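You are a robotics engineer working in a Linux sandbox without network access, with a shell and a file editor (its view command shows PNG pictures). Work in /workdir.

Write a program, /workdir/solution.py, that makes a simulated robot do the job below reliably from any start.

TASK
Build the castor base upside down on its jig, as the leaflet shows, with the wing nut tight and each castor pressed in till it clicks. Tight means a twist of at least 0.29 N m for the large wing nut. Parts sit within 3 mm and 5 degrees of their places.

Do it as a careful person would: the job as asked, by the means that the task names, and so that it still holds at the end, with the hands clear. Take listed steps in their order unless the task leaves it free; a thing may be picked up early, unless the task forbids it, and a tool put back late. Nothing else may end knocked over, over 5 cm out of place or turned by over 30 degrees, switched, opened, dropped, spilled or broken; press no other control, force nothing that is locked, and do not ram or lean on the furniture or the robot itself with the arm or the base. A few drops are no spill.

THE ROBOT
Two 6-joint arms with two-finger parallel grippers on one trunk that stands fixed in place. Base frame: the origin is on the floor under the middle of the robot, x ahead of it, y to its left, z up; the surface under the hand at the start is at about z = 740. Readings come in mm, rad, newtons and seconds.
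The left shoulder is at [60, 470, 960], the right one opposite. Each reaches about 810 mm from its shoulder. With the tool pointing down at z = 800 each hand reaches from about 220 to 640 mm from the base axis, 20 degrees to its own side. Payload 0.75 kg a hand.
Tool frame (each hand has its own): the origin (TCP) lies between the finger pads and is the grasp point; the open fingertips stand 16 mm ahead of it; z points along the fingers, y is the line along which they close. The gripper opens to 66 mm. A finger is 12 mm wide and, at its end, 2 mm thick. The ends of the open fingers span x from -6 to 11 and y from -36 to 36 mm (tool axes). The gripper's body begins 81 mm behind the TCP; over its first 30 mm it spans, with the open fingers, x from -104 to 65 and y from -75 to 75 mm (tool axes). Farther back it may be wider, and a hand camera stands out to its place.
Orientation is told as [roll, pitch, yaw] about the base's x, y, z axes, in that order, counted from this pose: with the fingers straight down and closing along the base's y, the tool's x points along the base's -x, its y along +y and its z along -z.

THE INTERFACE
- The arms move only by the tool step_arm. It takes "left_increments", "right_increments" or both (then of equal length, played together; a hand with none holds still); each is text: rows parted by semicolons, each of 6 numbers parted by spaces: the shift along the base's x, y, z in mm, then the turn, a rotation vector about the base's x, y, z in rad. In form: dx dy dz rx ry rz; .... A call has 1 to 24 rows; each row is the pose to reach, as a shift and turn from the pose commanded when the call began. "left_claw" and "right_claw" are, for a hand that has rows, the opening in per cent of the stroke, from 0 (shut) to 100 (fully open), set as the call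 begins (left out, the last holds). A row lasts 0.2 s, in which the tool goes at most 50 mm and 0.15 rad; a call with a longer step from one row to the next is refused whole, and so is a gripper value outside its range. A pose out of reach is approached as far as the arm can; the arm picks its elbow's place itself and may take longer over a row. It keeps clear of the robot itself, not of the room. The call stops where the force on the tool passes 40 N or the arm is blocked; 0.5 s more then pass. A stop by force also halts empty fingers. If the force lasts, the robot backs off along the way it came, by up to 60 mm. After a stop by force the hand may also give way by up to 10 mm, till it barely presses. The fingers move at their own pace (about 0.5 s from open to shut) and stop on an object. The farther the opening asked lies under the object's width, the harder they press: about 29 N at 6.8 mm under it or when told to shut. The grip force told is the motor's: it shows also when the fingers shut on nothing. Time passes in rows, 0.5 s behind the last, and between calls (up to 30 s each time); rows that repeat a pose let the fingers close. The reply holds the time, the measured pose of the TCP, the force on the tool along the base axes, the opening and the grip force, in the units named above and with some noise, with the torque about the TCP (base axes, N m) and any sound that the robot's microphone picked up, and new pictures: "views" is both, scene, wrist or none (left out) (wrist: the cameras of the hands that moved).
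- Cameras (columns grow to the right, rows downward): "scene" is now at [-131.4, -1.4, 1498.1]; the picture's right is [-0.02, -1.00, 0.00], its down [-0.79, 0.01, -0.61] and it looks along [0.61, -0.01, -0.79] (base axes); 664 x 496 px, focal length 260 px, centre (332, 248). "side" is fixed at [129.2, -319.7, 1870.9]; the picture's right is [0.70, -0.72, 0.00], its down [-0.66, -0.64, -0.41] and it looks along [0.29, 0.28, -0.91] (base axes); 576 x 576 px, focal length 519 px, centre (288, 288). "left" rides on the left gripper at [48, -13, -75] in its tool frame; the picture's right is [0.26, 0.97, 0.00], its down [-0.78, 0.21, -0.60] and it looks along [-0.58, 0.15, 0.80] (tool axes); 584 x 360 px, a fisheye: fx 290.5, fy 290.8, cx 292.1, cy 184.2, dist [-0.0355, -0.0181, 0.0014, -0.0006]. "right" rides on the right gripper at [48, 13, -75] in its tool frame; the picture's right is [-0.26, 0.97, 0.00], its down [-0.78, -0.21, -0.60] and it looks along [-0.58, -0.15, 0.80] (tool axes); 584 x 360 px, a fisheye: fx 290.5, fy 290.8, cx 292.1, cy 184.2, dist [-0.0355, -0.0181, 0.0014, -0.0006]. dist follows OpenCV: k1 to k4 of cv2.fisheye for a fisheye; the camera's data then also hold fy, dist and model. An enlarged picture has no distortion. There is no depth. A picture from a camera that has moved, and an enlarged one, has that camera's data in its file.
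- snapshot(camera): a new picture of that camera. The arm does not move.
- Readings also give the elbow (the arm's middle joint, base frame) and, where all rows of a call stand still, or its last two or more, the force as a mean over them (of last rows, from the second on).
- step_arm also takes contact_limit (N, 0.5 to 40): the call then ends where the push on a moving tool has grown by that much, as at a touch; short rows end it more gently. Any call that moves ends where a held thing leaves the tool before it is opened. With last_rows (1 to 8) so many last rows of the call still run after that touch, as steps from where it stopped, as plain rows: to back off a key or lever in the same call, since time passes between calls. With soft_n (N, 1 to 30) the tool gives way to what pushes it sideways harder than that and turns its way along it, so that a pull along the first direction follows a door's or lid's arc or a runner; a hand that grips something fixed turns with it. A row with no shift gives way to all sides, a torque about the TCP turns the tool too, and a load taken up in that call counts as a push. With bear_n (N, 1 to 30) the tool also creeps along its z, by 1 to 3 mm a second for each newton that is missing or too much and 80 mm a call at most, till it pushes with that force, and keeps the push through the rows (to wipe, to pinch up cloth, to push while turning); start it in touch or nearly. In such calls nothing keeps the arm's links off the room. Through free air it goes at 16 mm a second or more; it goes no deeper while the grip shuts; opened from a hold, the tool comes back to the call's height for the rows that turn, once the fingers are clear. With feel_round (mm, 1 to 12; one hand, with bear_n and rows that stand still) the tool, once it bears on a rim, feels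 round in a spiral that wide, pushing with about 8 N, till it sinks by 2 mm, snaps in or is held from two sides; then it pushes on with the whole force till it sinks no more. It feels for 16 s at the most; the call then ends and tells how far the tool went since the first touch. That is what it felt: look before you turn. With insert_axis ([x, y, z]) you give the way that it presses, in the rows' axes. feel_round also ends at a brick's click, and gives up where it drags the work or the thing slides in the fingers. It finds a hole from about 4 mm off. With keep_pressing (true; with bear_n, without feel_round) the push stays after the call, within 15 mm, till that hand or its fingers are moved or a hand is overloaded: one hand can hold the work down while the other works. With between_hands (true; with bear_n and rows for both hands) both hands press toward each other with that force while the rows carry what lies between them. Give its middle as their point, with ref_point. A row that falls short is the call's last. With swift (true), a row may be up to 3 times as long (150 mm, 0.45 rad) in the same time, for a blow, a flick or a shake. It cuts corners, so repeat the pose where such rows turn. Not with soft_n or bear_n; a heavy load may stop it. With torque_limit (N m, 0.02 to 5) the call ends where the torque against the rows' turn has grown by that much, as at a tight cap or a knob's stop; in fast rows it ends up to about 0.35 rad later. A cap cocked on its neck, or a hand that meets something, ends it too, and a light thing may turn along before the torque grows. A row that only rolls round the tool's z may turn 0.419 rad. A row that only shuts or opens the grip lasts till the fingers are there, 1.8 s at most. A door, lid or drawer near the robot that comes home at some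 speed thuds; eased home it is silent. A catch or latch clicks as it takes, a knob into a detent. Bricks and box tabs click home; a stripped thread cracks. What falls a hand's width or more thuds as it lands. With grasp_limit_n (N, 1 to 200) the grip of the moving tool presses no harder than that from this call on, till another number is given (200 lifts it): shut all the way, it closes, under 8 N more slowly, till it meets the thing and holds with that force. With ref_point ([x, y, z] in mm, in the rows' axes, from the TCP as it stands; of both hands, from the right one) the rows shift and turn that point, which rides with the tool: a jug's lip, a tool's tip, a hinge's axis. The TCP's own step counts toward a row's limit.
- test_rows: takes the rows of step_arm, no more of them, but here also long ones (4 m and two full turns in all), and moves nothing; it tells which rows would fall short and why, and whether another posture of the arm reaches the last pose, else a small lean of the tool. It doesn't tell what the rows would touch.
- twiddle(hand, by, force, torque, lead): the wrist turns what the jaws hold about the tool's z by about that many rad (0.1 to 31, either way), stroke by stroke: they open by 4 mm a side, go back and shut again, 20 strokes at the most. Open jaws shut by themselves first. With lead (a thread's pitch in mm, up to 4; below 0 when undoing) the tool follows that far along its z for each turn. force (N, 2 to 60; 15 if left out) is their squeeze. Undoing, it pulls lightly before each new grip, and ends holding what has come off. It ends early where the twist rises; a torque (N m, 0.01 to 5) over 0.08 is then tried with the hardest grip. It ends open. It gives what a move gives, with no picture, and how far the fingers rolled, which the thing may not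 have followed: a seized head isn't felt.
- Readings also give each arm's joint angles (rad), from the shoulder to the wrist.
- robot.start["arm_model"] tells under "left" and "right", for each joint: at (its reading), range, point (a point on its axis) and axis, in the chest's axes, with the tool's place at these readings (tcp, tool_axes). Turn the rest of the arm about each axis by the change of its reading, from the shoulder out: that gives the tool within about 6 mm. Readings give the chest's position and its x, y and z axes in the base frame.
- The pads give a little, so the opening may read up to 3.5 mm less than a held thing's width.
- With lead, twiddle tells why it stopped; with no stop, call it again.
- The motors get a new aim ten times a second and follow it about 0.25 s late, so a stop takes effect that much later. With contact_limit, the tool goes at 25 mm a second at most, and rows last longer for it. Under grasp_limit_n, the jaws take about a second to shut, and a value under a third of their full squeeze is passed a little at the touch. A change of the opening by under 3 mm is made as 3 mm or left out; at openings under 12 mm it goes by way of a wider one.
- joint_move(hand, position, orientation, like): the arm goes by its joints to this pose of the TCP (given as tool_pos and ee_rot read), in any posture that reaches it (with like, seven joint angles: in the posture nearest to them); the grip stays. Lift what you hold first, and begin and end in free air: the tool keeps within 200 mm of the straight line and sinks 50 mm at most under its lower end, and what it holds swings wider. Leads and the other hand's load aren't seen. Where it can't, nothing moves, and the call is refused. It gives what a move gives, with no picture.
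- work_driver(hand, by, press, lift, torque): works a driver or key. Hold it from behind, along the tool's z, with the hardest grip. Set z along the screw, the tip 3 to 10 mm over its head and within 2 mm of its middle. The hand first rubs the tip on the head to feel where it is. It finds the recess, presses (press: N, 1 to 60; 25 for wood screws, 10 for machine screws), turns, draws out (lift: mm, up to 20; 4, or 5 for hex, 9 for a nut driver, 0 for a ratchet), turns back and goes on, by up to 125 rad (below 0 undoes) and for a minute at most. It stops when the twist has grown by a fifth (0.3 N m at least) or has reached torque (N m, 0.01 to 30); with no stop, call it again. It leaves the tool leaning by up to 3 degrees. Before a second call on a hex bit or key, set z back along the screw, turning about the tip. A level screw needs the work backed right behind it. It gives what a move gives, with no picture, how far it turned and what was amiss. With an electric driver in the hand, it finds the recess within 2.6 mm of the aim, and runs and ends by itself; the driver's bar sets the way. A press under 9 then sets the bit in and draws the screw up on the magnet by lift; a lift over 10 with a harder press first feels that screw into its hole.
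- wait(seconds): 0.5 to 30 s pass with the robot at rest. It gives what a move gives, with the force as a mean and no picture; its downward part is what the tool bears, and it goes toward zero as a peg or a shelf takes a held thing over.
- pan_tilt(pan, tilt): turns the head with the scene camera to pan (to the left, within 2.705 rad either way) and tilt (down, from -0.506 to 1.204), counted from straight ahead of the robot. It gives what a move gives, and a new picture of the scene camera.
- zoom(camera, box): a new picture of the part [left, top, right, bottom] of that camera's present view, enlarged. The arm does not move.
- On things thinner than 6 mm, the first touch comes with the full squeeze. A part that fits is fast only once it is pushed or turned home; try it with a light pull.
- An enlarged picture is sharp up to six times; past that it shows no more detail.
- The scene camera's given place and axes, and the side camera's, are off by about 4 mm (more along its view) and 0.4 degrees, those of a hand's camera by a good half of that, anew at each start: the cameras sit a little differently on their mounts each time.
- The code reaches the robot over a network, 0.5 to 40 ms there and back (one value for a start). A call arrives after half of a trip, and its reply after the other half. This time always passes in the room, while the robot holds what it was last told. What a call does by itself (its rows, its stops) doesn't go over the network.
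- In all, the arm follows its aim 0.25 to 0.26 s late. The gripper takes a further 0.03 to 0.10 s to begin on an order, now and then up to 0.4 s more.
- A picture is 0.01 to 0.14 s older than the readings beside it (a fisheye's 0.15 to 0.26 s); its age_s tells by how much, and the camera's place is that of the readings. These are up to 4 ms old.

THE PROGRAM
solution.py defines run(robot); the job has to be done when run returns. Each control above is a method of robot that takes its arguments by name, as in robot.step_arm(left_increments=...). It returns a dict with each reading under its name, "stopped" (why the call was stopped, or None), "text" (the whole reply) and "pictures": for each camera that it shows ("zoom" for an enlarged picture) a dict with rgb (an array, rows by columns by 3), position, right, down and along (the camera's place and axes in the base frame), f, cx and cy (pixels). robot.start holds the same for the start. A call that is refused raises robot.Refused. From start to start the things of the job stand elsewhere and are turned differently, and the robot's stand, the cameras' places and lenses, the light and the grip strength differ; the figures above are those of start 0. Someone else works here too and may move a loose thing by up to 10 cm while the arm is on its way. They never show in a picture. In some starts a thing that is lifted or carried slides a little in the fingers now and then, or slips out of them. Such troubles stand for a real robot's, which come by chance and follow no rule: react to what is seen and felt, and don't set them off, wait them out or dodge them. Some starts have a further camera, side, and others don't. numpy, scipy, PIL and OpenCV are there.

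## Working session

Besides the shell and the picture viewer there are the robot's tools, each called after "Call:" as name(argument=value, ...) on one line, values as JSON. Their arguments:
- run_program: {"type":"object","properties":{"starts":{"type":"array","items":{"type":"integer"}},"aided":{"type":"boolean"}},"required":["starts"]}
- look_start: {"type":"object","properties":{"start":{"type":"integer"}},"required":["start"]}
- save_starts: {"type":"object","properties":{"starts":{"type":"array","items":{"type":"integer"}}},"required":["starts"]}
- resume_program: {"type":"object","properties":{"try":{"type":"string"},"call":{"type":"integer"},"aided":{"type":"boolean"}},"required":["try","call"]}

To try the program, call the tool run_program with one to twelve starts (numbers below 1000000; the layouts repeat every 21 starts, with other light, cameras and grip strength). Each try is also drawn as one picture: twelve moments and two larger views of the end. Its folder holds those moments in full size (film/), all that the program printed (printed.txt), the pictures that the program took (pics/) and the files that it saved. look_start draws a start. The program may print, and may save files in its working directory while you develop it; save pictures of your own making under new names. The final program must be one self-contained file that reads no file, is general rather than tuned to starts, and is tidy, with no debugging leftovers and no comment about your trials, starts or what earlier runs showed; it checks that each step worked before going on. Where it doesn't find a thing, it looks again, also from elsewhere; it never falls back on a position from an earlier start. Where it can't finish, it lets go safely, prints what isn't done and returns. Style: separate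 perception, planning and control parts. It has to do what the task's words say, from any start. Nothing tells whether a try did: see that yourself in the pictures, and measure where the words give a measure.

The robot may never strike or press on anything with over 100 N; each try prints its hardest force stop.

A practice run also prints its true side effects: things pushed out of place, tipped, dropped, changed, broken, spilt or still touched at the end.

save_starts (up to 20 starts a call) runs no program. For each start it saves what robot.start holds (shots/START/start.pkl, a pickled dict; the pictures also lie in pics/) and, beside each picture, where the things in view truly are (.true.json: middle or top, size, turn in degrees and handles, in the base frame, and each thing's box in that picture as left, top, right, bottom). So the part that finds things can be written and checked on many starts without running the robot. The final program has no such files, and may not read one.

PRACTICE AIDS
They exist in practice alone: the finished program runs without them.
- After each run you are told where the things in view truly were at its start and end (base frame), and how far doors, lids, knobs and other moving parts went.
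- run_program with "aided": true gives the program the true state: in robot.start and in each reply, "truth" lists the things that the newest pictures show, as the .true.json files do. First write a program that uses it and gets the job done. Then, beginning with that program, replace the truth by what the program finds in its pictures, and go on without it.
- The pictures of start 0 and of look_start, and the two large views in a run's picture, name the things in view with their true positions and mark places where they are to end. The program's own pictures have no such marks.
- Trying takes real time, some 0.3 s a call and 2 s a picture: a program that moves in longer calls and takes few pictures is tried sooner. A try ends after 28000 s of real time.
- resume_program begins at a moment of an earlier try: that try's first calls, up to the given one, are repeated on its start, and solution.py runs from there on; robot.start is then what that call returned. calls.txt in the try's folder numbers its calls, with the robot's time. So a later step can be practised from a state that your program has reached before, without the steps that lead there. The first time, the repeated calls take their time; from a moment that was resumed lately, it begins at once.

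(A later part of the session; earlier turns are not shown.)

```bash
cd /workdir; cat src/90_job.py; cat src/12_fittings.py; cat src/32_grips.py
```

```text
# ======================================================================================
# The job
# ======================================================================================

class Job:
    """Works through the leaflet, one checked step at a time."""

    STEPS, TROUBLES = 120, 20       # after so many the job is given up

    def __init__(self, rig):
        self.rig = rig
        for arm in rig.arms:
            arm.sync()
            arm.follow([arm.chain.solve(park_pose(arm.chain))], arm.STROKE)
        hub = find_hub(rig.head_view()) or find_hub(rig.head_view())
        if hub is None:
            raise Trouble("the hub on its jig is not to be seen")
        self.worker = Worker(rig, Scene(hub))
        self.worker.calibrate()
        self.scene, self.planner = self.worker.scene, self.worker.planner
        self.scene.start()
        self.surveyed = None        # the stage in which the head last looked over the work top
        self.steps = self.troubles = self.searches = 0
        self.returns = 0            # the pushes so far to turn the hub back as it stood
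        self.upset = False

    def run(self):
        while self.steps < self.STEPS and self.troubles < self.TROUBLES:
            self.steps += 1
            try:
                if not self.step():
                    return
            except Replan:
                continue
            except Mislaid as mislaid:
                self.planner.hints.append(mislaid.body.centre)
                self.surveyed = None
            except Trouble as trouble:
                print(f"Trying again: {trouble}.")
                self.troubles, self.upset, self.surveyed = self.troubles + 1, True, None

    def step(self):
        """Does the next thing that is to be done; tells whether there was any."""
        scene, worker = self.scene, self.worker
        shape = scene.next_shape()
        stage = {BUSH: "bushes", CASTOR: "castors", None: "end"}.get(shape, "base")
        if self.upset:
            worker.recover()
            self.upset = False
        elif (NUT, 0) in scene.fitted and not scene.tight and self.surveyed:
            worker.tighten()
        elif self.surveyed != stage:
            worker.survey()
            self.surveyed = stage
        elif shape is not None:
            return self.fit_one(shape)
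        elif abs(scene.turned) > 2.5 * DEG and self.returns < 8:
            self.returns += 1
            self.turn_hub(-scene.turned)
        else:
            worker.park()
            return False
        return True

    def fit_one(self, shape):
        """Takes a step toward fitting one part of a kind; tells whether there is hope of finding one."""
        scene, planner = self.scene, self.planner
        bodies = self.find(shape)
        if not bodies:
            scene.phantoms, self.surveyed, self.searches = [], None, self.searches + 1
            return self.searches < 3
        sitting = [body for body in scene.riders() if body.shape is shape]
        blocking = scene.in_the_way() if shape is LEG else []
        others = [body for body in blocking if body not in bodies]
        if sitting and (move := planner.fitting_move(sitting)):
            self.worker.carry_out(move)
        elif others:
            self.clear(others[0])
        elif angle := planner.hub_turn(bodies):
            self.turn_hub(angle)
        else:
            bodies = blocking or bodies
            self.carry_out(planner.fitting_move(bodies) or self.uncover(bodies), bodies)
        return True

    def uncover(self, bodies):
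        """Turns the legs out of the way to one of some parts; gives a move that takes it, or None."""
        choice = self.planner.freeing_turn(bodies)
        if choice is None:
            return None
        body, angle = choice
        self.worker.turn_hub(angle)
        return self.planner.fitting_move([body]) or self.planner.clearing_move(body)

    def find(self, shape):
        """The loose parts of a kind. If none is known, the hands' cameras search the work top."""
        for point in self.planner.search_points():
            if any(body.shape is shape for body in self.scene.loose):
                break
            self.worker.inspect(point, shape)
        return [body for body in self.scene.loose if body.shape is shape]

    def turn_hub(self, angle):
        blocking = [body for body in self.scene.in_the_way() if body not in self.scene.riders()]
        if blocking:
            self.clear(blocking[0])
        else:
            self.worker.turn_hub(angle)

    def clear(self, body):
        self.carry_out(self.planner.clearing_move(body) or self.planner.freeing_move([body]), [body])

    def carry_out(self, move, bodies):
        """Makes a move. If there is none for some parts, they are to be found and measured anew."""
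        if move is None:
            for body in bodies:
                self.scene.forget(body)
                self.planner.hints.append(body.centre)
            raise Trouble(f"no way was found to take the {bodies[0].shape.name}")
        self.worker.carry_out(move)

    def undone(self):
        """What is still to do, in words."""
        counts = {shape.name: len(self.scene.empty(shape)) for shape in FITTINGS}
        return ([f"{count} x {name} not fitted" for name, count in counts.items() if count]
                + ["wing nut not tight"] * (not self.scene.tight))

    def stand_down(self):
        """Leaves the hands empty and clear of the work."""
        for attempt in range(4):
            with contextlib.suppress(Trouble):
                for arm in self.rig.arms:
                    if arm.load and attempt >= 2:
                        self.worker.let_go(arm)
                self.worker.recover()
                self.worker.park()
                return


def run(robot):
    try:
        job = Job(Rig(robot))
    except Trouble as trouble:
        print(f"Nothing is built: {trouble}.")
        return
    job.run()
    job.stand_down()
    print("Not done: " + "; ".join(job.undone()) + "." if job.undone() else "The castor base is built.")


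@dataclasses.dataclass
class Fitting:
    """How a kind of part goes in. Heights are those of the part over its seat."""

    count: int
    seat: np.ndarray            # in the frame of its support
    support: Shape
    entry: float                # where its leading end meets the mouth
    end: float                  # where the hand takes it before letting go
    play: float                 # how far off the middle its leading end may be at the mouth
    bite: float = 4.0           # how far past the mouth it has to go to count as entered
    firm: bool = True           # whether it stays as it is held when it is pushed over the rim
    tip: tuple = (0, 0, 0)      # the leading end, in the part's frame
    spins: int = 24             # in how many turns about its z it may be offered


FITTINGS = {                    # in the leaflet's order
    LEG: Fitting(5, shift(LEG_SEAT, 0, SLOT_FLOOR), HUB, 40, -5, 0.5, tip=(-82, 0, 0), spins=1),
    DISC: Fitting(1, shift(0, 0, HUB_TOP), HUB, STUD_TOP - HUB_TOP, -3, 0.7),
    WASHER: Fitting(1, shift(0, 0, HUB_TOP + DISC_TOP), HUB, STUD_TOP - HUB_TOP - DISC_TOP, 7.5, 0.6, 2, False),
    NUT: Fitting(1, shift(0, 0, STUD_TOP - 1.5), HUB, 2, -4, 0.6, bite=-0.5),
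    BUSH: Fitting(5, shift(SOCKET, 0, SOCKET_TOP + FLANGE - BUSH_TOP), LEG, BUSH_TOP - FLANGE, 6, 0.8),
    CASTOR: Fitting(5, shift(SOCKET, 0, SOCKET_TOP + FLANGE), LEG, STEM, 0, 0.7, tip=(0, 0, -STEM))}


def support_pose(shape, slot):
    """The frame, in the hub's, that the seat of a part in one of the five slots is given in."""
    station = turn(EZ, slot * 72 * DEG)
    return station @ FITTINGS[LEG].seat if FITTINGS[shape].support is LEG else station


def seat_pose(shape, slot):
    return support_pose(shape, slot) @ FITTINGS[shape].seat


NEVER = math.inf


def fan(point, closings, approach, tilts, width, room, cost=0.0, seating=lambda axes: NEVER, presses=False):
    """Grips on a point: closing along each of some lines, coming in at each tilt about that line.

    room is how much wider than the part the fingers open; seating gives, for the tool's axes in
    the part's frame, what it costs more to put the part in with that grip.
    """
    for closing, tilt, side in itertools.product(closings, tilts, (1, -1)):
        along = rot(np.asarray(closing) * tilt * DEG) @ approach
        axes = np.c_[np.cross(side * closing, along), side * closing, along]
        yield frame(axes, point - axes @ PAD), width, min(width + room, 66), cost, seating(axes), presses


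def spokes(angles, axis=EZ, first=EY):
    return [rot(axis * angle * DEG) @ first for angle in angles]


def from_above(extra=0.0, camera_on_top=0.4):
    """A seating cost that favours the hand's camera looking in under the part."""
    return lambda axes: extra + (axes[2, 0] > 0.05) * camera_on_top if axes[2, 2] < -0.6 else NEVER


class Grips:
    """The ways to hold a kind of part of some mass (kg); the other fields have an entry for each grip."""

    def __init__(self, *fans, mass=0.0):
        self.mass = mass
        fields = map(np.array, zip(*itertools.chain(*fans)))
        self.poses, self.widths, self.openings, self.costs, self.seating, self.presses = fields

    def rate(self, space, chain, poses, among=None):
        """The cost of each grip (columns) on a part at each of some poses (rows)."""
        among = np.ones(len(self.poses), bool) if among is None else among
        costs = np.full((len(poses), len(among)), NEVER)
        tools = (poses[:, None] @ self.poses[among]).reshape(-1, 4, 4)
        jaws = (np.tile(field[among], len(poses)) for field in (self.openings, self.widths))
        costs[:, among] = space.rate(chain, tools, *jaws, self.mass).reshape(len(poses), -1)
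        return costs


def leg_grips():
    def head_in_sight(extra):
        return lambda axes: extra + 1.5 * axes[0, 2] ** 2 if axes[0, 0] > 0 else NEVER
    tilts = range(-35, 36, 7)
    for room, cost in ((22, 0), (12, 0.7)):
        yield fan((-45, 0, 24), [EY], -EZ, tilts, 34.6, room, cost, head_in_sight(0))
        yield fan((-20, 0, 22), [EY], -EZ, tilts, 32.6, room, cost, head_in_sight(0.6))
        yield fan((8, 0, 20), [EY], -EZ, tilts, 30.3, room, cost)
        yield fan((SOCKET, 0, 26), spokes((-30, 0, 30)), -EZ, range(-30, 31, 15), 33.9, room, cost + 1.5)
    for tilt in range(-48, 49, 12):     # the socket's rim, for a leg that lies crosswise and far off
        height = 29 + 4.3 * math.cos(tilt * DEG) + 5.3 * abs(math.sin(tilt * DEG))
        yield fan((SOCKET, 0, height), spokes(range(45, 136, 15)), -EZ, [tilt], 33.9, 16, 3.0)


def castor_grips():
    def stem_in_sight(extra):
        return lambda axes: extra if axes[2, 0] < 0 else NEVER
    for side in (1, -1):
        for tilt, extra in ((28, 1.0), (35, 0), (40, 0.1), (45, 0.4)):      # the fork: firm enough to press
            yield fan(AXLE - 2 * EZ, [EX], side * EY, [-side * tilt], 45.4, 19, 0, stem_in_sight(extra), True)
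        yield fan(AXLE - 2 * EZ, [EX], side * EY, -side * np.arange(-30, 16, 15), 45.4, 19)
        yield fan(AXLE - side * 15.5 * EY, spokes(range(0, 180, 15), EY, EX), side * EY,
                  range(-60, 61, 15), 40, 16)                               # a wheel's tread
    yield fan(AXLE, [EY], -EZ, range(0, 360, 15), 42.4, 18, 0,              # the wheels' faces
              lambda axes: 5 + (axes[0, 0] > 0) if axes[2, 2] < -0.7 else NEVER)


def bush_grips():
    around = spokes(range(0, 180, 15))
    yield fan((0, 0, 23.5), around, -EZ, (-54, -47, -40, *range(-32, 33, 8), 40, 47, 54), 25, 17, 0, from_above())
    yield fan((0, 0, 23.5), around, -EZ, range(-36, 37, 18), 25, 8, 0.7, from_above())
    yield fan((0, 0, 23.5), around, -EZ, (-80, -64, 64, 80), 25, 17, 0.3)
    yield fan((0, 0, 9), around, EZ, (-50, -35, 0, 35, 50), 16, 20, 0.5)


def nut_grips():
    for room, cost in ((20, 0), (10, 0.7)):
        yield fan((0, 0, 9), spokes((-15, 0, 15)), -EZ, range(-40, 41, 8), 23, room, cost, from_above())
        yield fan((0, 0, 9), spokes((-30, 30)), -EZ, range(-24, 25, 8), 23, room, cost + 0.2, from_above())
    yield fan((0, 0, 19), [EX], -EZ, range(0, 360, 12), 49.6, 16, 1.0, from_above(1.0))
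    for x in (-19, 19):                 # one wing, where there is no room for more
        yield fan((x, 0, 20), [EY], -EZ, range(-45, 46, 15), 4.7, 10, 2.0)


def washer_grips():
    around = spokes(range(0, 180, 15))
    yield fan((0, 0, -0.3), around, -EZ, range(-32, 33, 8), 30, 18, 0, from_above())
    for tilt in range(-32, 33, 8):      # for a washer that lies flat: with the fingertips just clear
        height = 4.3 * math.cos(tilt * DEG) + 5.3 * abs(math.sin(tilt * DEG)) + 0.3
        yield fan((0, 0, height), around, -EZ, [tilt], 30, 18, 1.5, from_above())


def disc_grips():
    for step, tilts in ((15, range(-42, 43, 6)), (5, (-54, -51, -48, 48, 51, 54))):
        yield fan((0, 0, 12), spokes(range(0, 180, step)), -EZ, tilts, 40, 18, 0, from_above(camera_on_top=3))


GRIPS = {
    LEG: Grips(*leg_grips(), mass=0.25), DISC: Grips(*disc_grips(), mass=0.4), WASHER: Grips(*washer_grips()),
    NUT: Grips(*nut_grips()), BUSH: Grips(*bush_grips()), CASTOR: Grips(*castor_grips(), mass=0.06)}
```

```bash
cd /workdir; cat src/33_plan.py; cat src/40_arm.py
```

```text
@dataclasses.dataclass
class Move:
    """Taking a loose part: to its seat, or to a staging place if there is one."""

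    cost: float
    arm: "Arm"
    body: Body
    onward: np.ndarray          # for each grip, the cost of going on with it
    staging: "Staging" = None


class Staging:
    """The free places where a part may be put down, and the cost of going on from each."""

    PENALTY = 4.0               # for each time that a part is put down and taken again

    def __init__(self, scene, arms, body, finish):
        """finish has, for each arm, the cost of seating the part with each grip."""
        space, grips = Space(scene, [body]), GRIPS[body.shape]
        self.poses, self.costs = self.places(scene, space, arms, body)
        rates = {arm: grips.rate(space, arm.chain, self.poses) for arm in arms}
        self.onward = {arm: np.full(len(grips.poses), NEVER) for arm in arms}
        self.values = self.costs
        for _ in range(2 if len(self.poses) else 0):
            self.values = self.costs + self.PENALTY + np.min([
                (rates[arm] + grips.costs + np.minimum(finish[arm], self.onward[arm])).min(1)
                for arm in arms], 0)
            self.onward = {arm: (rates[arm] + self.values[:, None]).min(0) for arm in arms}

    @staticmethod
    def places(scene, space, arms, body):
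        """Some poses of the part on the bare work top, and what each costs for lack of room."""
        shape, grid = body.shape, Relief.grid()
        free = Relief.within(scene.top, 25) & (space.relief.height < TABLE + 1)
        room = cv2.distanceTransform(free.astype(np.uint8), cv2.DIST_L2, 5) * Relief.CELL
        spots = []
        for arm in arms:
            reach = np.linalg.norm((grid - arm.chain.shoulder)[..., :2], axis=-1)
            merit = np.minimum(room, shape.radius + 60) - 0.25 * np.maximum(abs(reach - 410) - 70, 0)
            merit[(room < min(shape.radius, 30) + 8) | (reach > 680)] = -np.inf
            for _ in range(4):
                if np.isfinite(merit.max()):
                    spots.append(grid[np.unravel_index(merit.argmax(), merit.shape)])
                    merit[np.linalg.norm(grid - spots[-1], axis=-1) < 70] = -np.inf
        rests = resting(shape, [*STAGING_UPS[shape], body.pose[2, :3]], 18)
        extra = np.where(np.arange(len(rests)) < len(rests) - 18, 0.0, 3.0)
        poses = (shift(np.reshape(spots, (-1, 1, 3))) @ rests).reshape(-1, 4, 4)
        poses[:, :2, 3] -= (poses[:, :3, :3] @ shape.middle)[:, :2]
        least = room[Relief.cells(apply(poses, shape.cloud))].min(1)
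        costs = np.tile(extra, len(spots)) + np.maximum(45 - least, 0) / 25
        return poses[least > 8], costs[least > 8]

    def best(self, space, arm, load):
        """The place for a part as it is held; where there is none, the one that it came from."""
        costs = space.rate(arm.chain, self.poses @ inverse(load.held), load.opening, load.width, arm.mass)
        costs += np.minimum(self.values, self.costs + 30)
        return self.poses[costs.argmin()] if np.isfinite(costs).any() else load.origin


STAGING_UPS = {LEG: [EZ], DISC: [EZ], WASHER: [EZ], NUT: [EZ], BUSH: [EZ, (1, 0, 0.2)], CASTOR: [EY, -EY]}


class Planner:
    """Chooses the part, the arm, the grip and the seat, and how to turn the hub for them."""

    STEP = 6 * DEG              # of the hub's turns

    def __init__(self, scene, arms):
        self.scene, self.arms = scene, arms
        self.sectors = {}
        self.tried = []         # the tool's pose at each grip that has not led to its end
        self.hints = []         # where parts were last seen that have gone from there

    def seats(self, shape):
        """The slot and the pose of each way in which a part may go into an empty seat."""
        spins = FITTINGS[shape].spins
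        pairs = list(itertools.product(self.scene.empty(shape), turn(EZ, np.arange(spins) * 2 * math.pi / spins)))
        return ([slot for slot, _ in pairs],
                np.array([self.scene.hub.pose @ seat_pose(shape, slot) @ spin for slot, spin in pairs]))

    def seating_costs(self, space, arm, shape, seats):
        """The cost of each seat (rows) with each grip, and of the pressing that may be left to do."""
        grips = GRIPS[shape]
        costs = grips.seating + grips.rate(space, arm.chain, raised(seats, max(FITTINGS[shape].end, 0)),
                                           np.isfinite(grips.seating))
        left = costs[:, grips.presses].min(1) if grips.presses.any() else np.zeros(len(seats))
        return costs + np.where(grips.presses, 0, left[:, None]), left

    def seat_for(self, arm, load):
        """The best slot and pose for a part as it is held, or None."""
        space, (slots, seats) = Space(self.scene), self.seats(load.shape)
        tools = raised(seats, max(FITTINGS[load.shape].end, 0)) @ inverse(load.held)
        costs = space.rate(arm.chain, tools, load.opening, load.width, arm.mass)
        costs[np.isin(slots, [self.scene.slot_near(body) for body in self.scene.riders()])] = NEVER
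        if not load.presses:
            costs += self.seating_costs(space, arm, load.shape, seats)[1]
        costs += 0.05 * abs(arm.chain.solve(tools) - arm.q).max(1)
        return (slots[costs.argmin()], seats[costs.argmin()]) if np.isfinite(costs).any() else None

    def taking_costs(self, body, arms, without=()):
        """For each arm, the cost of each grip on a loose part."""
        space, grips = Space(self.scene, [body, *without]), GRIPS[body.shape]
        costs, tools = grips.costs.astype(float), body.pose @ grips.poses
        for tool in self.tried:
            relative = inverse(tool) @ tools
            costs += 1.5 * ((np.linalg.norm(relative[:, :3, 3], axis=1) < 12) & (np.trace(relative, 0, 1, 2) > 3.85))
        return {arm: costs + grips.rate(space, arm.chain, body.pose[None])[0] for arm in arms}

    def grip_for(self, move, nearness):
        """The number of the best grip for a move, or None; nearness favours the present posture."""
        arm = move.arm
        costs = self.taking_costs(move.body, [arm])[arm] + move.onward
        looks = arm.chain.solve(look_pose(move.body.pose @ GRIPS[move.body.shape].poses))
        costs += nearness * np.linalg.norm(looks - arm.q, axis=1)
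        return costs.argmin() if np.isfinite(costs).any() else None

    def fitting_move(self, bodies):
        """The best next move toward seating one of some loose parts of a kind, or None."""
        shape, space = bodies[0].shape, Space(self.scene)
        seats = self.seats(shape)[1]
        finish = {arm: self.seating_costs(space, arm, shape, seats)[0].min(0) for arm in self.arms}
        taking = {body: self.taking_costs(body, self.arms) for body in bodies if not self.scene.lying_on(body)}
        moves = [Move((costs[arm] + finish[arm]).min(), arm, body, finish[arm])
                 for body, costs in taking.items() for arm in self.arms]
        for body in sorted(taking, key=lambda body: min(costs.min() for costs in taking[body].values())):
            if not any(move.cost < Staging.PENALTY + 2 or move.staging for move in moves):
                moves += self.staging_moves(body, finish)
        moves = [move for move in moves if move.cost < NEVER]
        return min(moves, key=lambda move: move.cost) if moves else self.freeing_move(bodies)

    def staging(self, body, finish=None):
        return Staging(self.scene, self.arms, body, finish or dict.fromkeys(self.arms, GRIPS[body.shape].seating))

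    def staging_moves(self, body, finish=None):
        staging, taking = self.staging(body, finish), self.taking_costs(body, self.arms)
        moves = [Move((taking[arm] + staging.onward[arm]).min(), arm, body, staging.onward[arm], staging)
                 for arm in self.arms]
        return [move for move in moves if move.cost < NEVER]

    def clearing_move(self, body):
        """The best move that puts a part down elsewhere, where it is easy to take again; or None."""
        moves = [] if self.scene.lying_on(body) else self.staging_moves(body)
        return min(moves, key=lambda move: move.cost) if moves else None

    def freeing_move(self, bodies):
        """A move that takes away what lies on one of some parts or keeps the fingers off it."""
        for body in bodies:
            near = [other for other in self.scene.loose if other is not body
                    and norm(other.centre - body.centre) < other.shape.radius + body.shape.radius + 40]
            gains = {other: min(costs.min() for costs in self.taking_costs(body, self.arms, [other]).values())
                     for other in near}
            for other in self.scene.lying_on(body) or sorted(near, key=gains.get):
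                if move := self.clearing_move(other):
                    return move
        return None

    def freeing_turn(self, bodies):
        """One of some parts, and the turn of the hub that takes the legs out of the way to it; or None."""
        scene, options = self.scene, []
        for angle in np.array([18, -18, 36, -36]) * DEG:
            if self.push(angle):
                scene.turn_hub(angle)
                options += [(min(costs.min() for costs in self.taking_costs(body, self.arms).values()) + abs(angle),
                             body, angle) for body in bodies]
                scene.turn_hub(-angle)
        options = [option for option in options if option[0] < NEVER]
        return min(options, key=lambda option: option[0])[1:] if options else None

    def search_points(self):
        """The places to look at closely for a part that is missing, the likeliest first."""
        yield from self.hints[::-1][:2]
        places = [self.scene.centre + (x, y, 0) for y in range(-520, 521, 173) for x in (-170, 20, 190)]
        inside = Relief.within(self.scene.top, 0) & (self.scene.tall < TABLE + 100)
        last = self.hints[-1] if self.hints else self.scene.centre
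        yield from sorted((place for place in places if inside[Relief.cells(place)]), key=lambda place: norm(place - last))

    def sector(self, arm, shape):
        """An arm's strain at a seat, for each STEP of the seat's direction from the hub."""
        if (arm, shape) not in self.sectors:
            grips, fitting = GRIPS[shape], FITTINGS[shape]
            good = grips.seating < 0.5
            spins = turn(EZ, np.arange(0, fitting.spins, 2) * 2 * math.pi / fitting.spins)
            tools = seat_pose(shape, 0) @ spins[:, None] @ grips.poses[good]
            costs = grips.seating[good] + 1 + tools[..., 2, 2]
            self.sectors[arm, shape] = np.array([
                (costs + arm.chain.strain(arm.chain.solve(shift(self.scene.centre) @ turn(EZ, angle) @ tools))).min()
                for angle in np.arange(0, 2 * math.pi - 0.01, self.STEP)])
        return self.sectors[arm, shape]

    def hub_turn(self, bodies):
        """How far to turn the hub so that empty seats for these parts come within easy reach."""
        shape, scene = bodies[0].shape, self.scene
        if FITTINGS[shape].count == 1 or len(scene.empty(LEG)) == FITTINGS[LEG].count:
            return 0.0
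        arm = min(self.arms, key=lambda arm: min(norm(body.centre - arm.chain.shoulder) for body in bodies))
        sector = self.sector(arm, shape)
        turns = np.arange(-30, 31) * self.STEP
        angles = heading(scene.hub.pose[:, 0]) + turns[:, None] + np.array(scene.empty(shape)) * 72 * DEG
        excess = np.interp(angles, np.arange(len(sector)) * self.STEP, np.minimum(sector - sector.min(), 9),
                           period=2 * math.pi)
        if excess[turns == 0].min() < 1.0:
            return 0.0
        merit = (np.clip(1.6 - excess, 0, None) * (excess < 0.8)).sum(1) - 0.25 * abs(turns)
        merit -= 0.08 * abs(wrap(scene.turned + turns))
        for way in (1, -1):
            push = self.push(way * math.pi)
            merit -= np.where(turns * way > (abs(push.angle) if push else 0), 0.7 if push else NEVER, 0)
        return turns[merit.argmax()]

    def push(self, angle):
        """The fingertip's push on a leg that turns the hub by as much of an angle as it can; or None."""
        scene, way = self.scene, np.sign(angle)
        turns = turn(EZ, np.linspace(0, angle, 2 + int(abs(angle) / self.STEP)))
        pushes = []
        for arm, (shape, slot), radius, tilt, roll in itertools.product(
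                self.arms, scene.fitted, (165, 120), (0, 15, 30), (0, math.pi)):
            if shape is LEG:
                axes = rot(EY * tilt * DEG) @ DOWN @ rot(EZ * roll)
                flank = 18.03 - (radius - 59.5) * 0.0406 + 4.5 + (165 - radius) * 0.03
                tool = turn(EZ, slot * 72 * DEG) @ frame(axes, [radius, -way * flank, 36] - axes @ TIP)
                path = scene.hub.pose @ turns @ tool
                start = shift(scene.hub.pose[:3, :3] @ rot(EZ * slot * 72 * DEG) @ EY * -way * 17) @ path[0]
                q = arm.chain.solve(np.r_[[raised(start, 80)], path])
                jumps = abs(np.diff(q, axis=0)).max(1) > 0.7
                costs = np.maximum.accumulate(np.where(jumps, NEVER, arm.chain.strain(q[1:])))
                count = (costs < 2.5).sum() * arm.chain.allows(q[0])
                if count >= min(4, len(turns)):
                    done = angle * (count - 1) / (len(turns) - 1)
                    pushes.append(Push(costs[count - 1] * 0.1 + (165 - radius) / 200 - abs(done),
                                       arm, slot, done, start, path[:count]))
        space, bare = Space(scene), Space(scene, assembly=False)
        for push in sorted(pushes, key=lambda push: push.cost):
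            points = hand_points(push.arm.chain, 0)
            if (space.crowding(push.start[None], points)[0] < 1 and space.crowding(push.path[:1], points[points[:, 2] < -12])[0] < 3
                    and bare.crowding(push.path, points).max() < 3):
                return push
        return None

    def fork(self):
        """The arm and the least tilt with which it reaches the nut at ease."""
        for tilt in np.arange(8, 40) * DEG:
            for arm in self.arms:
                fork = Fork(arm, self.scene.centre, tilt)
                q = arm.chain.solve(np.array([fork.pose(STUD_TOP), fork.pose(STUD_TOP + 40)]))
                if q[0, 2] > 0.7 and arm.chain.allows(q).all():
                    return fork
        return None

    def brace(self, fork):
        """The other arm, a slot and a grip on its leg's end, well clear of the fork; or None."""
        arm = next(arm for arm in self.arms if arm is not fork.arm)
        swept = apply(fork.pose(STUD_TOP + 10) @ turn(EZ, np.arange(18) * 20 * DEG), hand_points(fork.arm.chain, 66))
        tree, points, options = KDTree(swept.reshape(-1, 3)), hand_points(arm.chain, 60), []
        grips = Grips(fan((SOCKET - 2, 0, 22), spokes((-20, 0, 20)), -EZ, range(-40, 41, 8), 33.9, 26))
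        for slot in range(FITTINGS[LEG].count):
            leg = self.scene.hub.pose @ seat_pose(LEG, slot)
            costs = grips.rate(Space(self.scene, assembly=False), arm.chain, leg[None])[0]
< truncated lines 260-274 >
...   # the tool's pose a little off the leg
    path: np.ndarray


@dataclasses.dataclass
class Fork:
    """An arm that turns the nut with its fingers astride it, by rolling its tilted hand."""

    arm: "Arm"
    centre: np.ndarray
    tilt: float

    def pose(self, height):
        """The tool's pose, unrolled, with the fingertips about this high over the work top."""
        away = heading(self.centre - self.arm.chain.shoulder)
        axes = rot(EZ * away) @ rot(-EY * self.tilt) @ DOWN
        return frame(axes, self.centre + (height + 5) * EZ - axes[:, 2] * (TIP[2] - 5 / math.cos(self.tilt)))

    def roll_for(self, nut):
        """The roll to start a stroke from: with the fingers square to the wings."""
        rolls = np.arange(-2.9, 0.3, 0.02)
        closing = (self.pose(0) @ turn(EZ, rolls))[:, :3, 1]
        return rolls[abs(closing @ nut[:3, 0]).argmin()]


# ======================================================================================
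# Control
# ======================================================================================

class Trouble(Exception):
    """A step that did not go as planned."""


class Stopped(Trouble):
    """A move that the robot ended early."""


class Mislaid(Trouble):
    """A part that is not where it was thought to be."""

    def __init__(self, body):
        super().__init__(f"the {body.shape.name} is not where it was")
        self.body = body


class Replan(Trouble):
    """A step that has to be planned anew from what a closer look has shown."""


class Arm:
    """One arm: where it truly is, and how its soft joints are brought where they should be."""

    PLAY = np.array([0.05, 0.15, 0.35, 0.1, 0.15, 0.12]) * DEG      # of the joints' friction
    GIVE = np.array([0, 2, 1, 3, 2, 0]) * 1e-3 * DEG                # sag for each mm of lever
    STALL = 4.2 * DEG           # the lag of a shoulder that is too weak to rise
    STROKE = 66.0

    def __init__(self, rig, side):
        self.rig, self.side = rig, side
        start = rig.robot.start
        self.chain = Chain(start["arm_model"][side], start["chest position"])
        self.read(start)
        self.lens = View(start["pictures"][side])
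        self.mount = inverse(self.chain.reading(self.q)) @ self.lens.told
        self.load = None
        self.bias = np.zeros(6)                     # where the joints rest, beyond their sag
        self.aim = self.q - self.sag(self.q)        # the joint angles that were last commanded
        self.synced = False                         # whether those are known, not just guessed

    def read(self, reply):
        side = self.side
        axes = Rotation.from_euler("xyz", reply[side + "_ee_rot"]).as_matrix() @ DOWN
        coarse = np.array(reply[side + "_joint angles"])[Chain.JOINTS]
        fine = self.chain.angles(frame(axes, reply[side + "_tool_pos"]))
        self.q = fine if abs(fine - coarse).max() < 0.02 else coarse
        self.opening = reply[side + "_grip_width"]

    @property
    def pose(self):
        return self.chain.forward(self.q)

    @property
    def mass(self):
        return GRIPS[self.load.shape].mass if self.load else 0.0

    @property
    def reserve(self):
        return self.chain.reserve(self.q, self.mass)

    def points(self, *openings):
        """Points all over the hand and its load, in the tool's frame."""
        points = hand_points(self.chain, self.opening, *openings)
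        return np.r_[points, apply(self.load.held, self.load.shape.cloud)] if self.load else points

    def sag(self, q):
        return self.bias - self.chain.jacobian(q)[2] * (self.GIVE + GRAVITY * self.mass / Chain.STIFFNESS)

    def play(self, q):
        """By how much each joint trails its aim. The shoulder's friction grows with its burden."""
        return self.PLAY * [1, 1 + abs(self.chain.burden(q, self.mass)) / 2, 1, 1, 1, 1]

    def send(self, aims, opening=None):
        """Commands a row for each set of joint angles."""
        options = {} if opening is None else {self.side + "_claw": float(min(100 * opening / self.STROKE, 100))}
        for first in range(0, len(aims), 24):
            chunk, origin = np.clip(aims[first:first + 24], *self.chain.stops), self.chain.reading(self.aim)
            rows = [difference(self.chain.reading(aim), origin) for aim in chunk]
            options[self.side + "_increments"] = "; ".join(
                " ".join(f"{value:.5f}" for value in row) for row in rows)
            reply = self.rig.call("step_arm", **options)
            if reply["stopped"] or "out of reach" in reply["text"]:
                self.lose_aim()
                raise Stopped(f"the {self.side} arm stopped: {reply['stopped'] or 'out of reach'}")
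            self.aim = chunk[-1]

    def lose_aim(self):
        """Takes up from the readings, after the robot has changed the commanded pose itself."""
        self.aim, self.synced = self.q - self.sag(self.q), False

    def sync(self, q=None):
        """Commands a pose outright, in free air, so that the steps from it are known again."""
        q = self.q if q is None else q
        aim = q - self.sag(q) + self.bias
        pose = self.chain.reading(aim)
        angles = Rotation.from_matrix(pose[:3, :3] @ DOWN).as_euler("xyz")
        reply = self.rig.call("joint_move", hand=self.side, position=pose[:3, 3].tolist(),
                              orientation=angles.tolist(), like=np.insert(aim, 2, 0).tolist())
        self.aim, self.bias, self.synced = aim, np.zeros(6), True
        if reply["stopped"] or abs(self.q - q).max() > 0.1:
            self.lose_aim()

    def follow(self, path, opening=None, rest=0, free=True):
        """Takes the joints along a list of angles, leading each by what its friction holds back.

        rest is the number of rows to stand still after that; free says that the hand ends in
        free air, where the way the joints trail tells how far they sag.
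        """
        aims, play = [self.aim], self.play(self.q)
        held, way = self.q.copy(), np.zeros(6)
        lead = np.clip(self.aim - self.q + self.sag(self.q), -play, play)
        for goal in path:
            way, play = np.where(abs(goal - held) > 0.04 * DEG, np.sign(goal - held), 0), self.play(goal)
            held, lead = np.where(way, goal, held), np.where(way, way * play, lead * 0.5)
            aims += self.rows_between(aims[-1], goal - self.sag(goal) + lead)
        self.send(aims[1:] + aims[-1:] * rest, opening)
        lag = self.q - self.aim
        if lag[1] + lag[2] / 2 > self.STALL and self.reserve < 1.5:
            self.chain.strength -= max(self.reserve + 0.1, 0)
            self.sync()
        elif free:
            trailing = self.sag(self.q) - lag
            expected = np.where(way, way * play, np.clip(trailing, -play, play))
            step = np.clip((expected - trailing) * 0.55, -0.4 * DEG, 0.4 * DEG)
            self.bias = np.clip(self.bias + step, -2 * DEG, 2 * DEG)

    def rows_between(self, old, new):
        """Aims from old to new, so many that no row is too long. A burdened shoulder rises slowly."""
        rate = max(0.012, (self.chain.reserve(np.array([old, new]), self.mass).min() - 0.3) / 20)
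        count = max(1, math.ceil((old - new)[1] / rate))
        while True:
            aims = np.linspace(old, new, count + 1)
            poses = self.chain.reading(aims)
            steps = np.array([difference(a, b) for a, b in zip(poses[1:], poses)])
            excess = max(np.linalg.norm(steps[:, :3], axis=1).max() / 48,
                         np.linalg.norm(steps[:, 3:], axis=1).max() / 0.145,
                         abs(new - old).max() / count / 0.25)
            if excess <= 1:
                return list(aims[1:])
            count = max(count + 1, int(count * excess))

    def line(self, goal, pace=30.0, **options):
        """Takes the tool straight to a pose, by pace in each row."""
        start = self.pose
        step = difference(goal, start)
        count = max(1, math.ceil(max(norm(step[:3]) / pace, norm(step[3:]) / 0.11)))
        self.trace([blend(start, goal, (k + 1) / count) for k in range(count)], **options)

    def trace(self, poses, **options):
        """Takes the tool through some poses that lie close together."""
        path = [self.q]
        for pose in poses:
            path.append(self.chain.toward(pose, path[-1], self.mass))
            miss = difference(pose, self.chain.forward(path[-1]))
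            if norm(miss[:3]) > 4 or norm(miss[3:]) > 12 * DEG or abs(path[-1] - path[-2]).max() > 1.5:
                raise Trouble(f"a move of the {self.side} arm is out of reach")
        self.follow(path[1:], **options)

    def settle(self, goal, across=0.6, along=1.5, lean=0.6 * DEG, tries=5, point=(0, 0, 0)):
        """Nudges the joints till a point of the tool is at its place in the goal."""
        lean *= 4 if self.reserve < 0 else 1
        for count in range(tries + 1):
            miss = apply(goal, point) - apply(self.pose, point)
            if (norm(miss[:2]) < across and abs(miss[2]) < along
                    and norm(difference(goal, self.pose)[3:]) < lean):
                return True
            if count < tries:
                self.follow([self.q + self.nudge(goal, point, across, along, lean)])
        return False

    def nudge(self, goal, point, across, along, lean):
        """The joints' step toward a goal, leaving alone those that need not move."""
        pose, jacobian = self.pose, self.chain.jacobian(self.q)
        jacobian[:3] += np.cross(jacobian[3:].T, pose[:3, :3] @ point).T
        miss = np.r_[apply(goal, point) - apply(pose, point), difference(goal, pose)[3:]]
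        scale = 1 / np.array([across, across, along, lean, lean, lean])
        jacobian, miss = jacobian * scale[:, None], miss * scale
        jitter = np.linalg.norm(jacobian * (self.play(self.q) * 0.25 + 0.025 * DEG), axis=0) ** 2
        best, least, weak = np.zeros(6), math.inf, self.reserve < 0
        for moving in map(np.array, itertools.product((False, True), repeat=6)):
            if moving.any():
                step = np.zeros(6)
                step[moving] = np.linalg.lstsq(jacobian[:, moving], miss, rcond=None)[0]
                cost = norm(jacobian @ step - miss) ** 2 + jitter[moving].sum() * 0.3
                if cost < least and abs(step).max() < 0.3 and not (weak and step[1] < 0):
                    best, least = step, cost
        return best

    def catch_up(self, goal):
        """Shifts the aim by what the tool lacks to a pose, against a steady push or sag."""
        lack = self.chain.toward(goal, self.q, self.mass) - self.q
        self.send(self.rows_between(self.aim, self.aim + lack.clip(-3 * DEG, 3 * DEG)))

    def press(self, goal, point, force):
        """Aims so far beyond a pose that a point of the tool, held up there, bears straight down."""
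        q = self.chain.solve(goal)
        jacobian = self.chain.jacobian(q)
        torques = -force * (jacobian[2] + np.cross(jacobian[3:].T, goal[:3, :3] @ point)[:, 2]) / 1000
        flex, play = torques / Chain.STIFFNESS, self.play(q)
        aim = q - self.sag(q) + flex + np.clip(flex, -play, play)
        self.send([*np.linspace(self.aim, aim, 4)[1:], aim])

    def relax(self):
        """Stops bearing on what the hand touches."""
        self.follow([self.q], free=False)

    def roll(self, angle, opening=None, pause=0):
        """Rolls the hand to an angle about the tool's z, after a pause of so many rows for the fingers."""
        aim = np.r_[self.aim[:5], angle * self.chain.signs[5]]
        aims = np.linspace(self.aim, aim, 2 + int(abs(aim - self.aim)[5] / 0.4))[1:]
        self.send([self.aim] * pause + list(aims), opening)

    @property
    def rolled(self):
        """The roll that was commanded, and the one that was reached."""
        return self.aim[5] * self.chain.signs[5], self.q[5] * self.chain.signs[5]

    def grip(self, opening):
        self.send([self.aim] * 2, opening)

    def fingers(self):
        """The fingers as bodies in the tool's frame."""
        return [Body(shift(0, side * self.opening / 2, 0), shape=FINGERS[side]) for side in (1, -1)]

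    def pixels(self, tool, points):
        """Where some points lie in the wide picture of the hand's camera, with the tool at a pose."""
        local = apply(inverse(tool @ self.mount), points)
        return unit(local[..., :2]) * np.arccos(unit(local)[..., 2:]) * self.lens.f * 0.985 + self.lens.centre

    def margin(self, tool, point):
        """How many pixels inside that picture a point lies."""
        pixel = self.pixels(tool, point)
        return min(*pixel, *(self.lens.size - pixel))

    def picture(self, points=None):
        """An enlarged picture from the hand's camera that takes in some points, or the fingers."""
        camera, box = self.pose @ self.mount, np.array([[92.0, 0.0], [492.0, 360.0]])
        if points is not None:
            pixels, size = self.pixels(self.pose, points), self.lens.size
            middle = (pixels.min(0) + pixels.max(0)) / 2
            half = np.minimum(np.maximum(np.ptp(pixels, axis=0) / 2, 55), [200, size[1] / 2])
            middle = np.clip(middle, half, size - half)
            box = np.array([middle - half, middle + half])
        reply = self.rig.call("zoom", camera=self.side, box=box.ravel().round(1).tolist())
        view = View(reply["pictures"]["zoom"], Body(camera))
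        view.covers = [(b.shape, inverse(self.mount) @ b.pose, True) for b in self.fingers()]
        return view


class Rig:
    """The robot: both arms and the head."""

    def __init__(self, robot):
        self.robot, self.head, self.snaps = robot, None, 0
        self.arms = [Arm(self, "left"), Arm(self, "right")]

    def call(self, control, **arguments):
        try:
            reply = getattr(self.robot, control)(**arguments)
        except self.robot.Refused as refusal:
            raise Trouble(f"{control} was refused: {refusal}") from refusal
        if "left_tool_pos" in reply:
            self.snaps += str(reply.get("heard")).count("snap")
            for arm in self.arms:
                arm.read(reply)
        return reply

    def head_view(self):
        """One sharp picture of all the work top, out of enlarged parts of the head's."""
        self.head = self.head or View(self.call("pan_tilt", pan=0, tilt=0.85)["pictures"]["scene"])
        pixels = self.head.project([*itertools.product((220, 900), (-760, 620), [TABLE]), (970, 0, TABLE + 270)])
        low, high = np.maximum(pixels.min(0), 0), np.minimum(pixels.max(0), self.head.size)
        tile = self.head.size / min(6, 1500 / self.head.f)
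        firsts = map(np.linspace, low, high - tile, np.ceil((high - low) / tile).astype(int))
        return View(stitch([self.call("zoom", camera="scene", box=np.r_[first, first + tile].tolist())["pictures"]["zoom"]
                            for first in map(np.array, itertools.product(*firsts))]))
```

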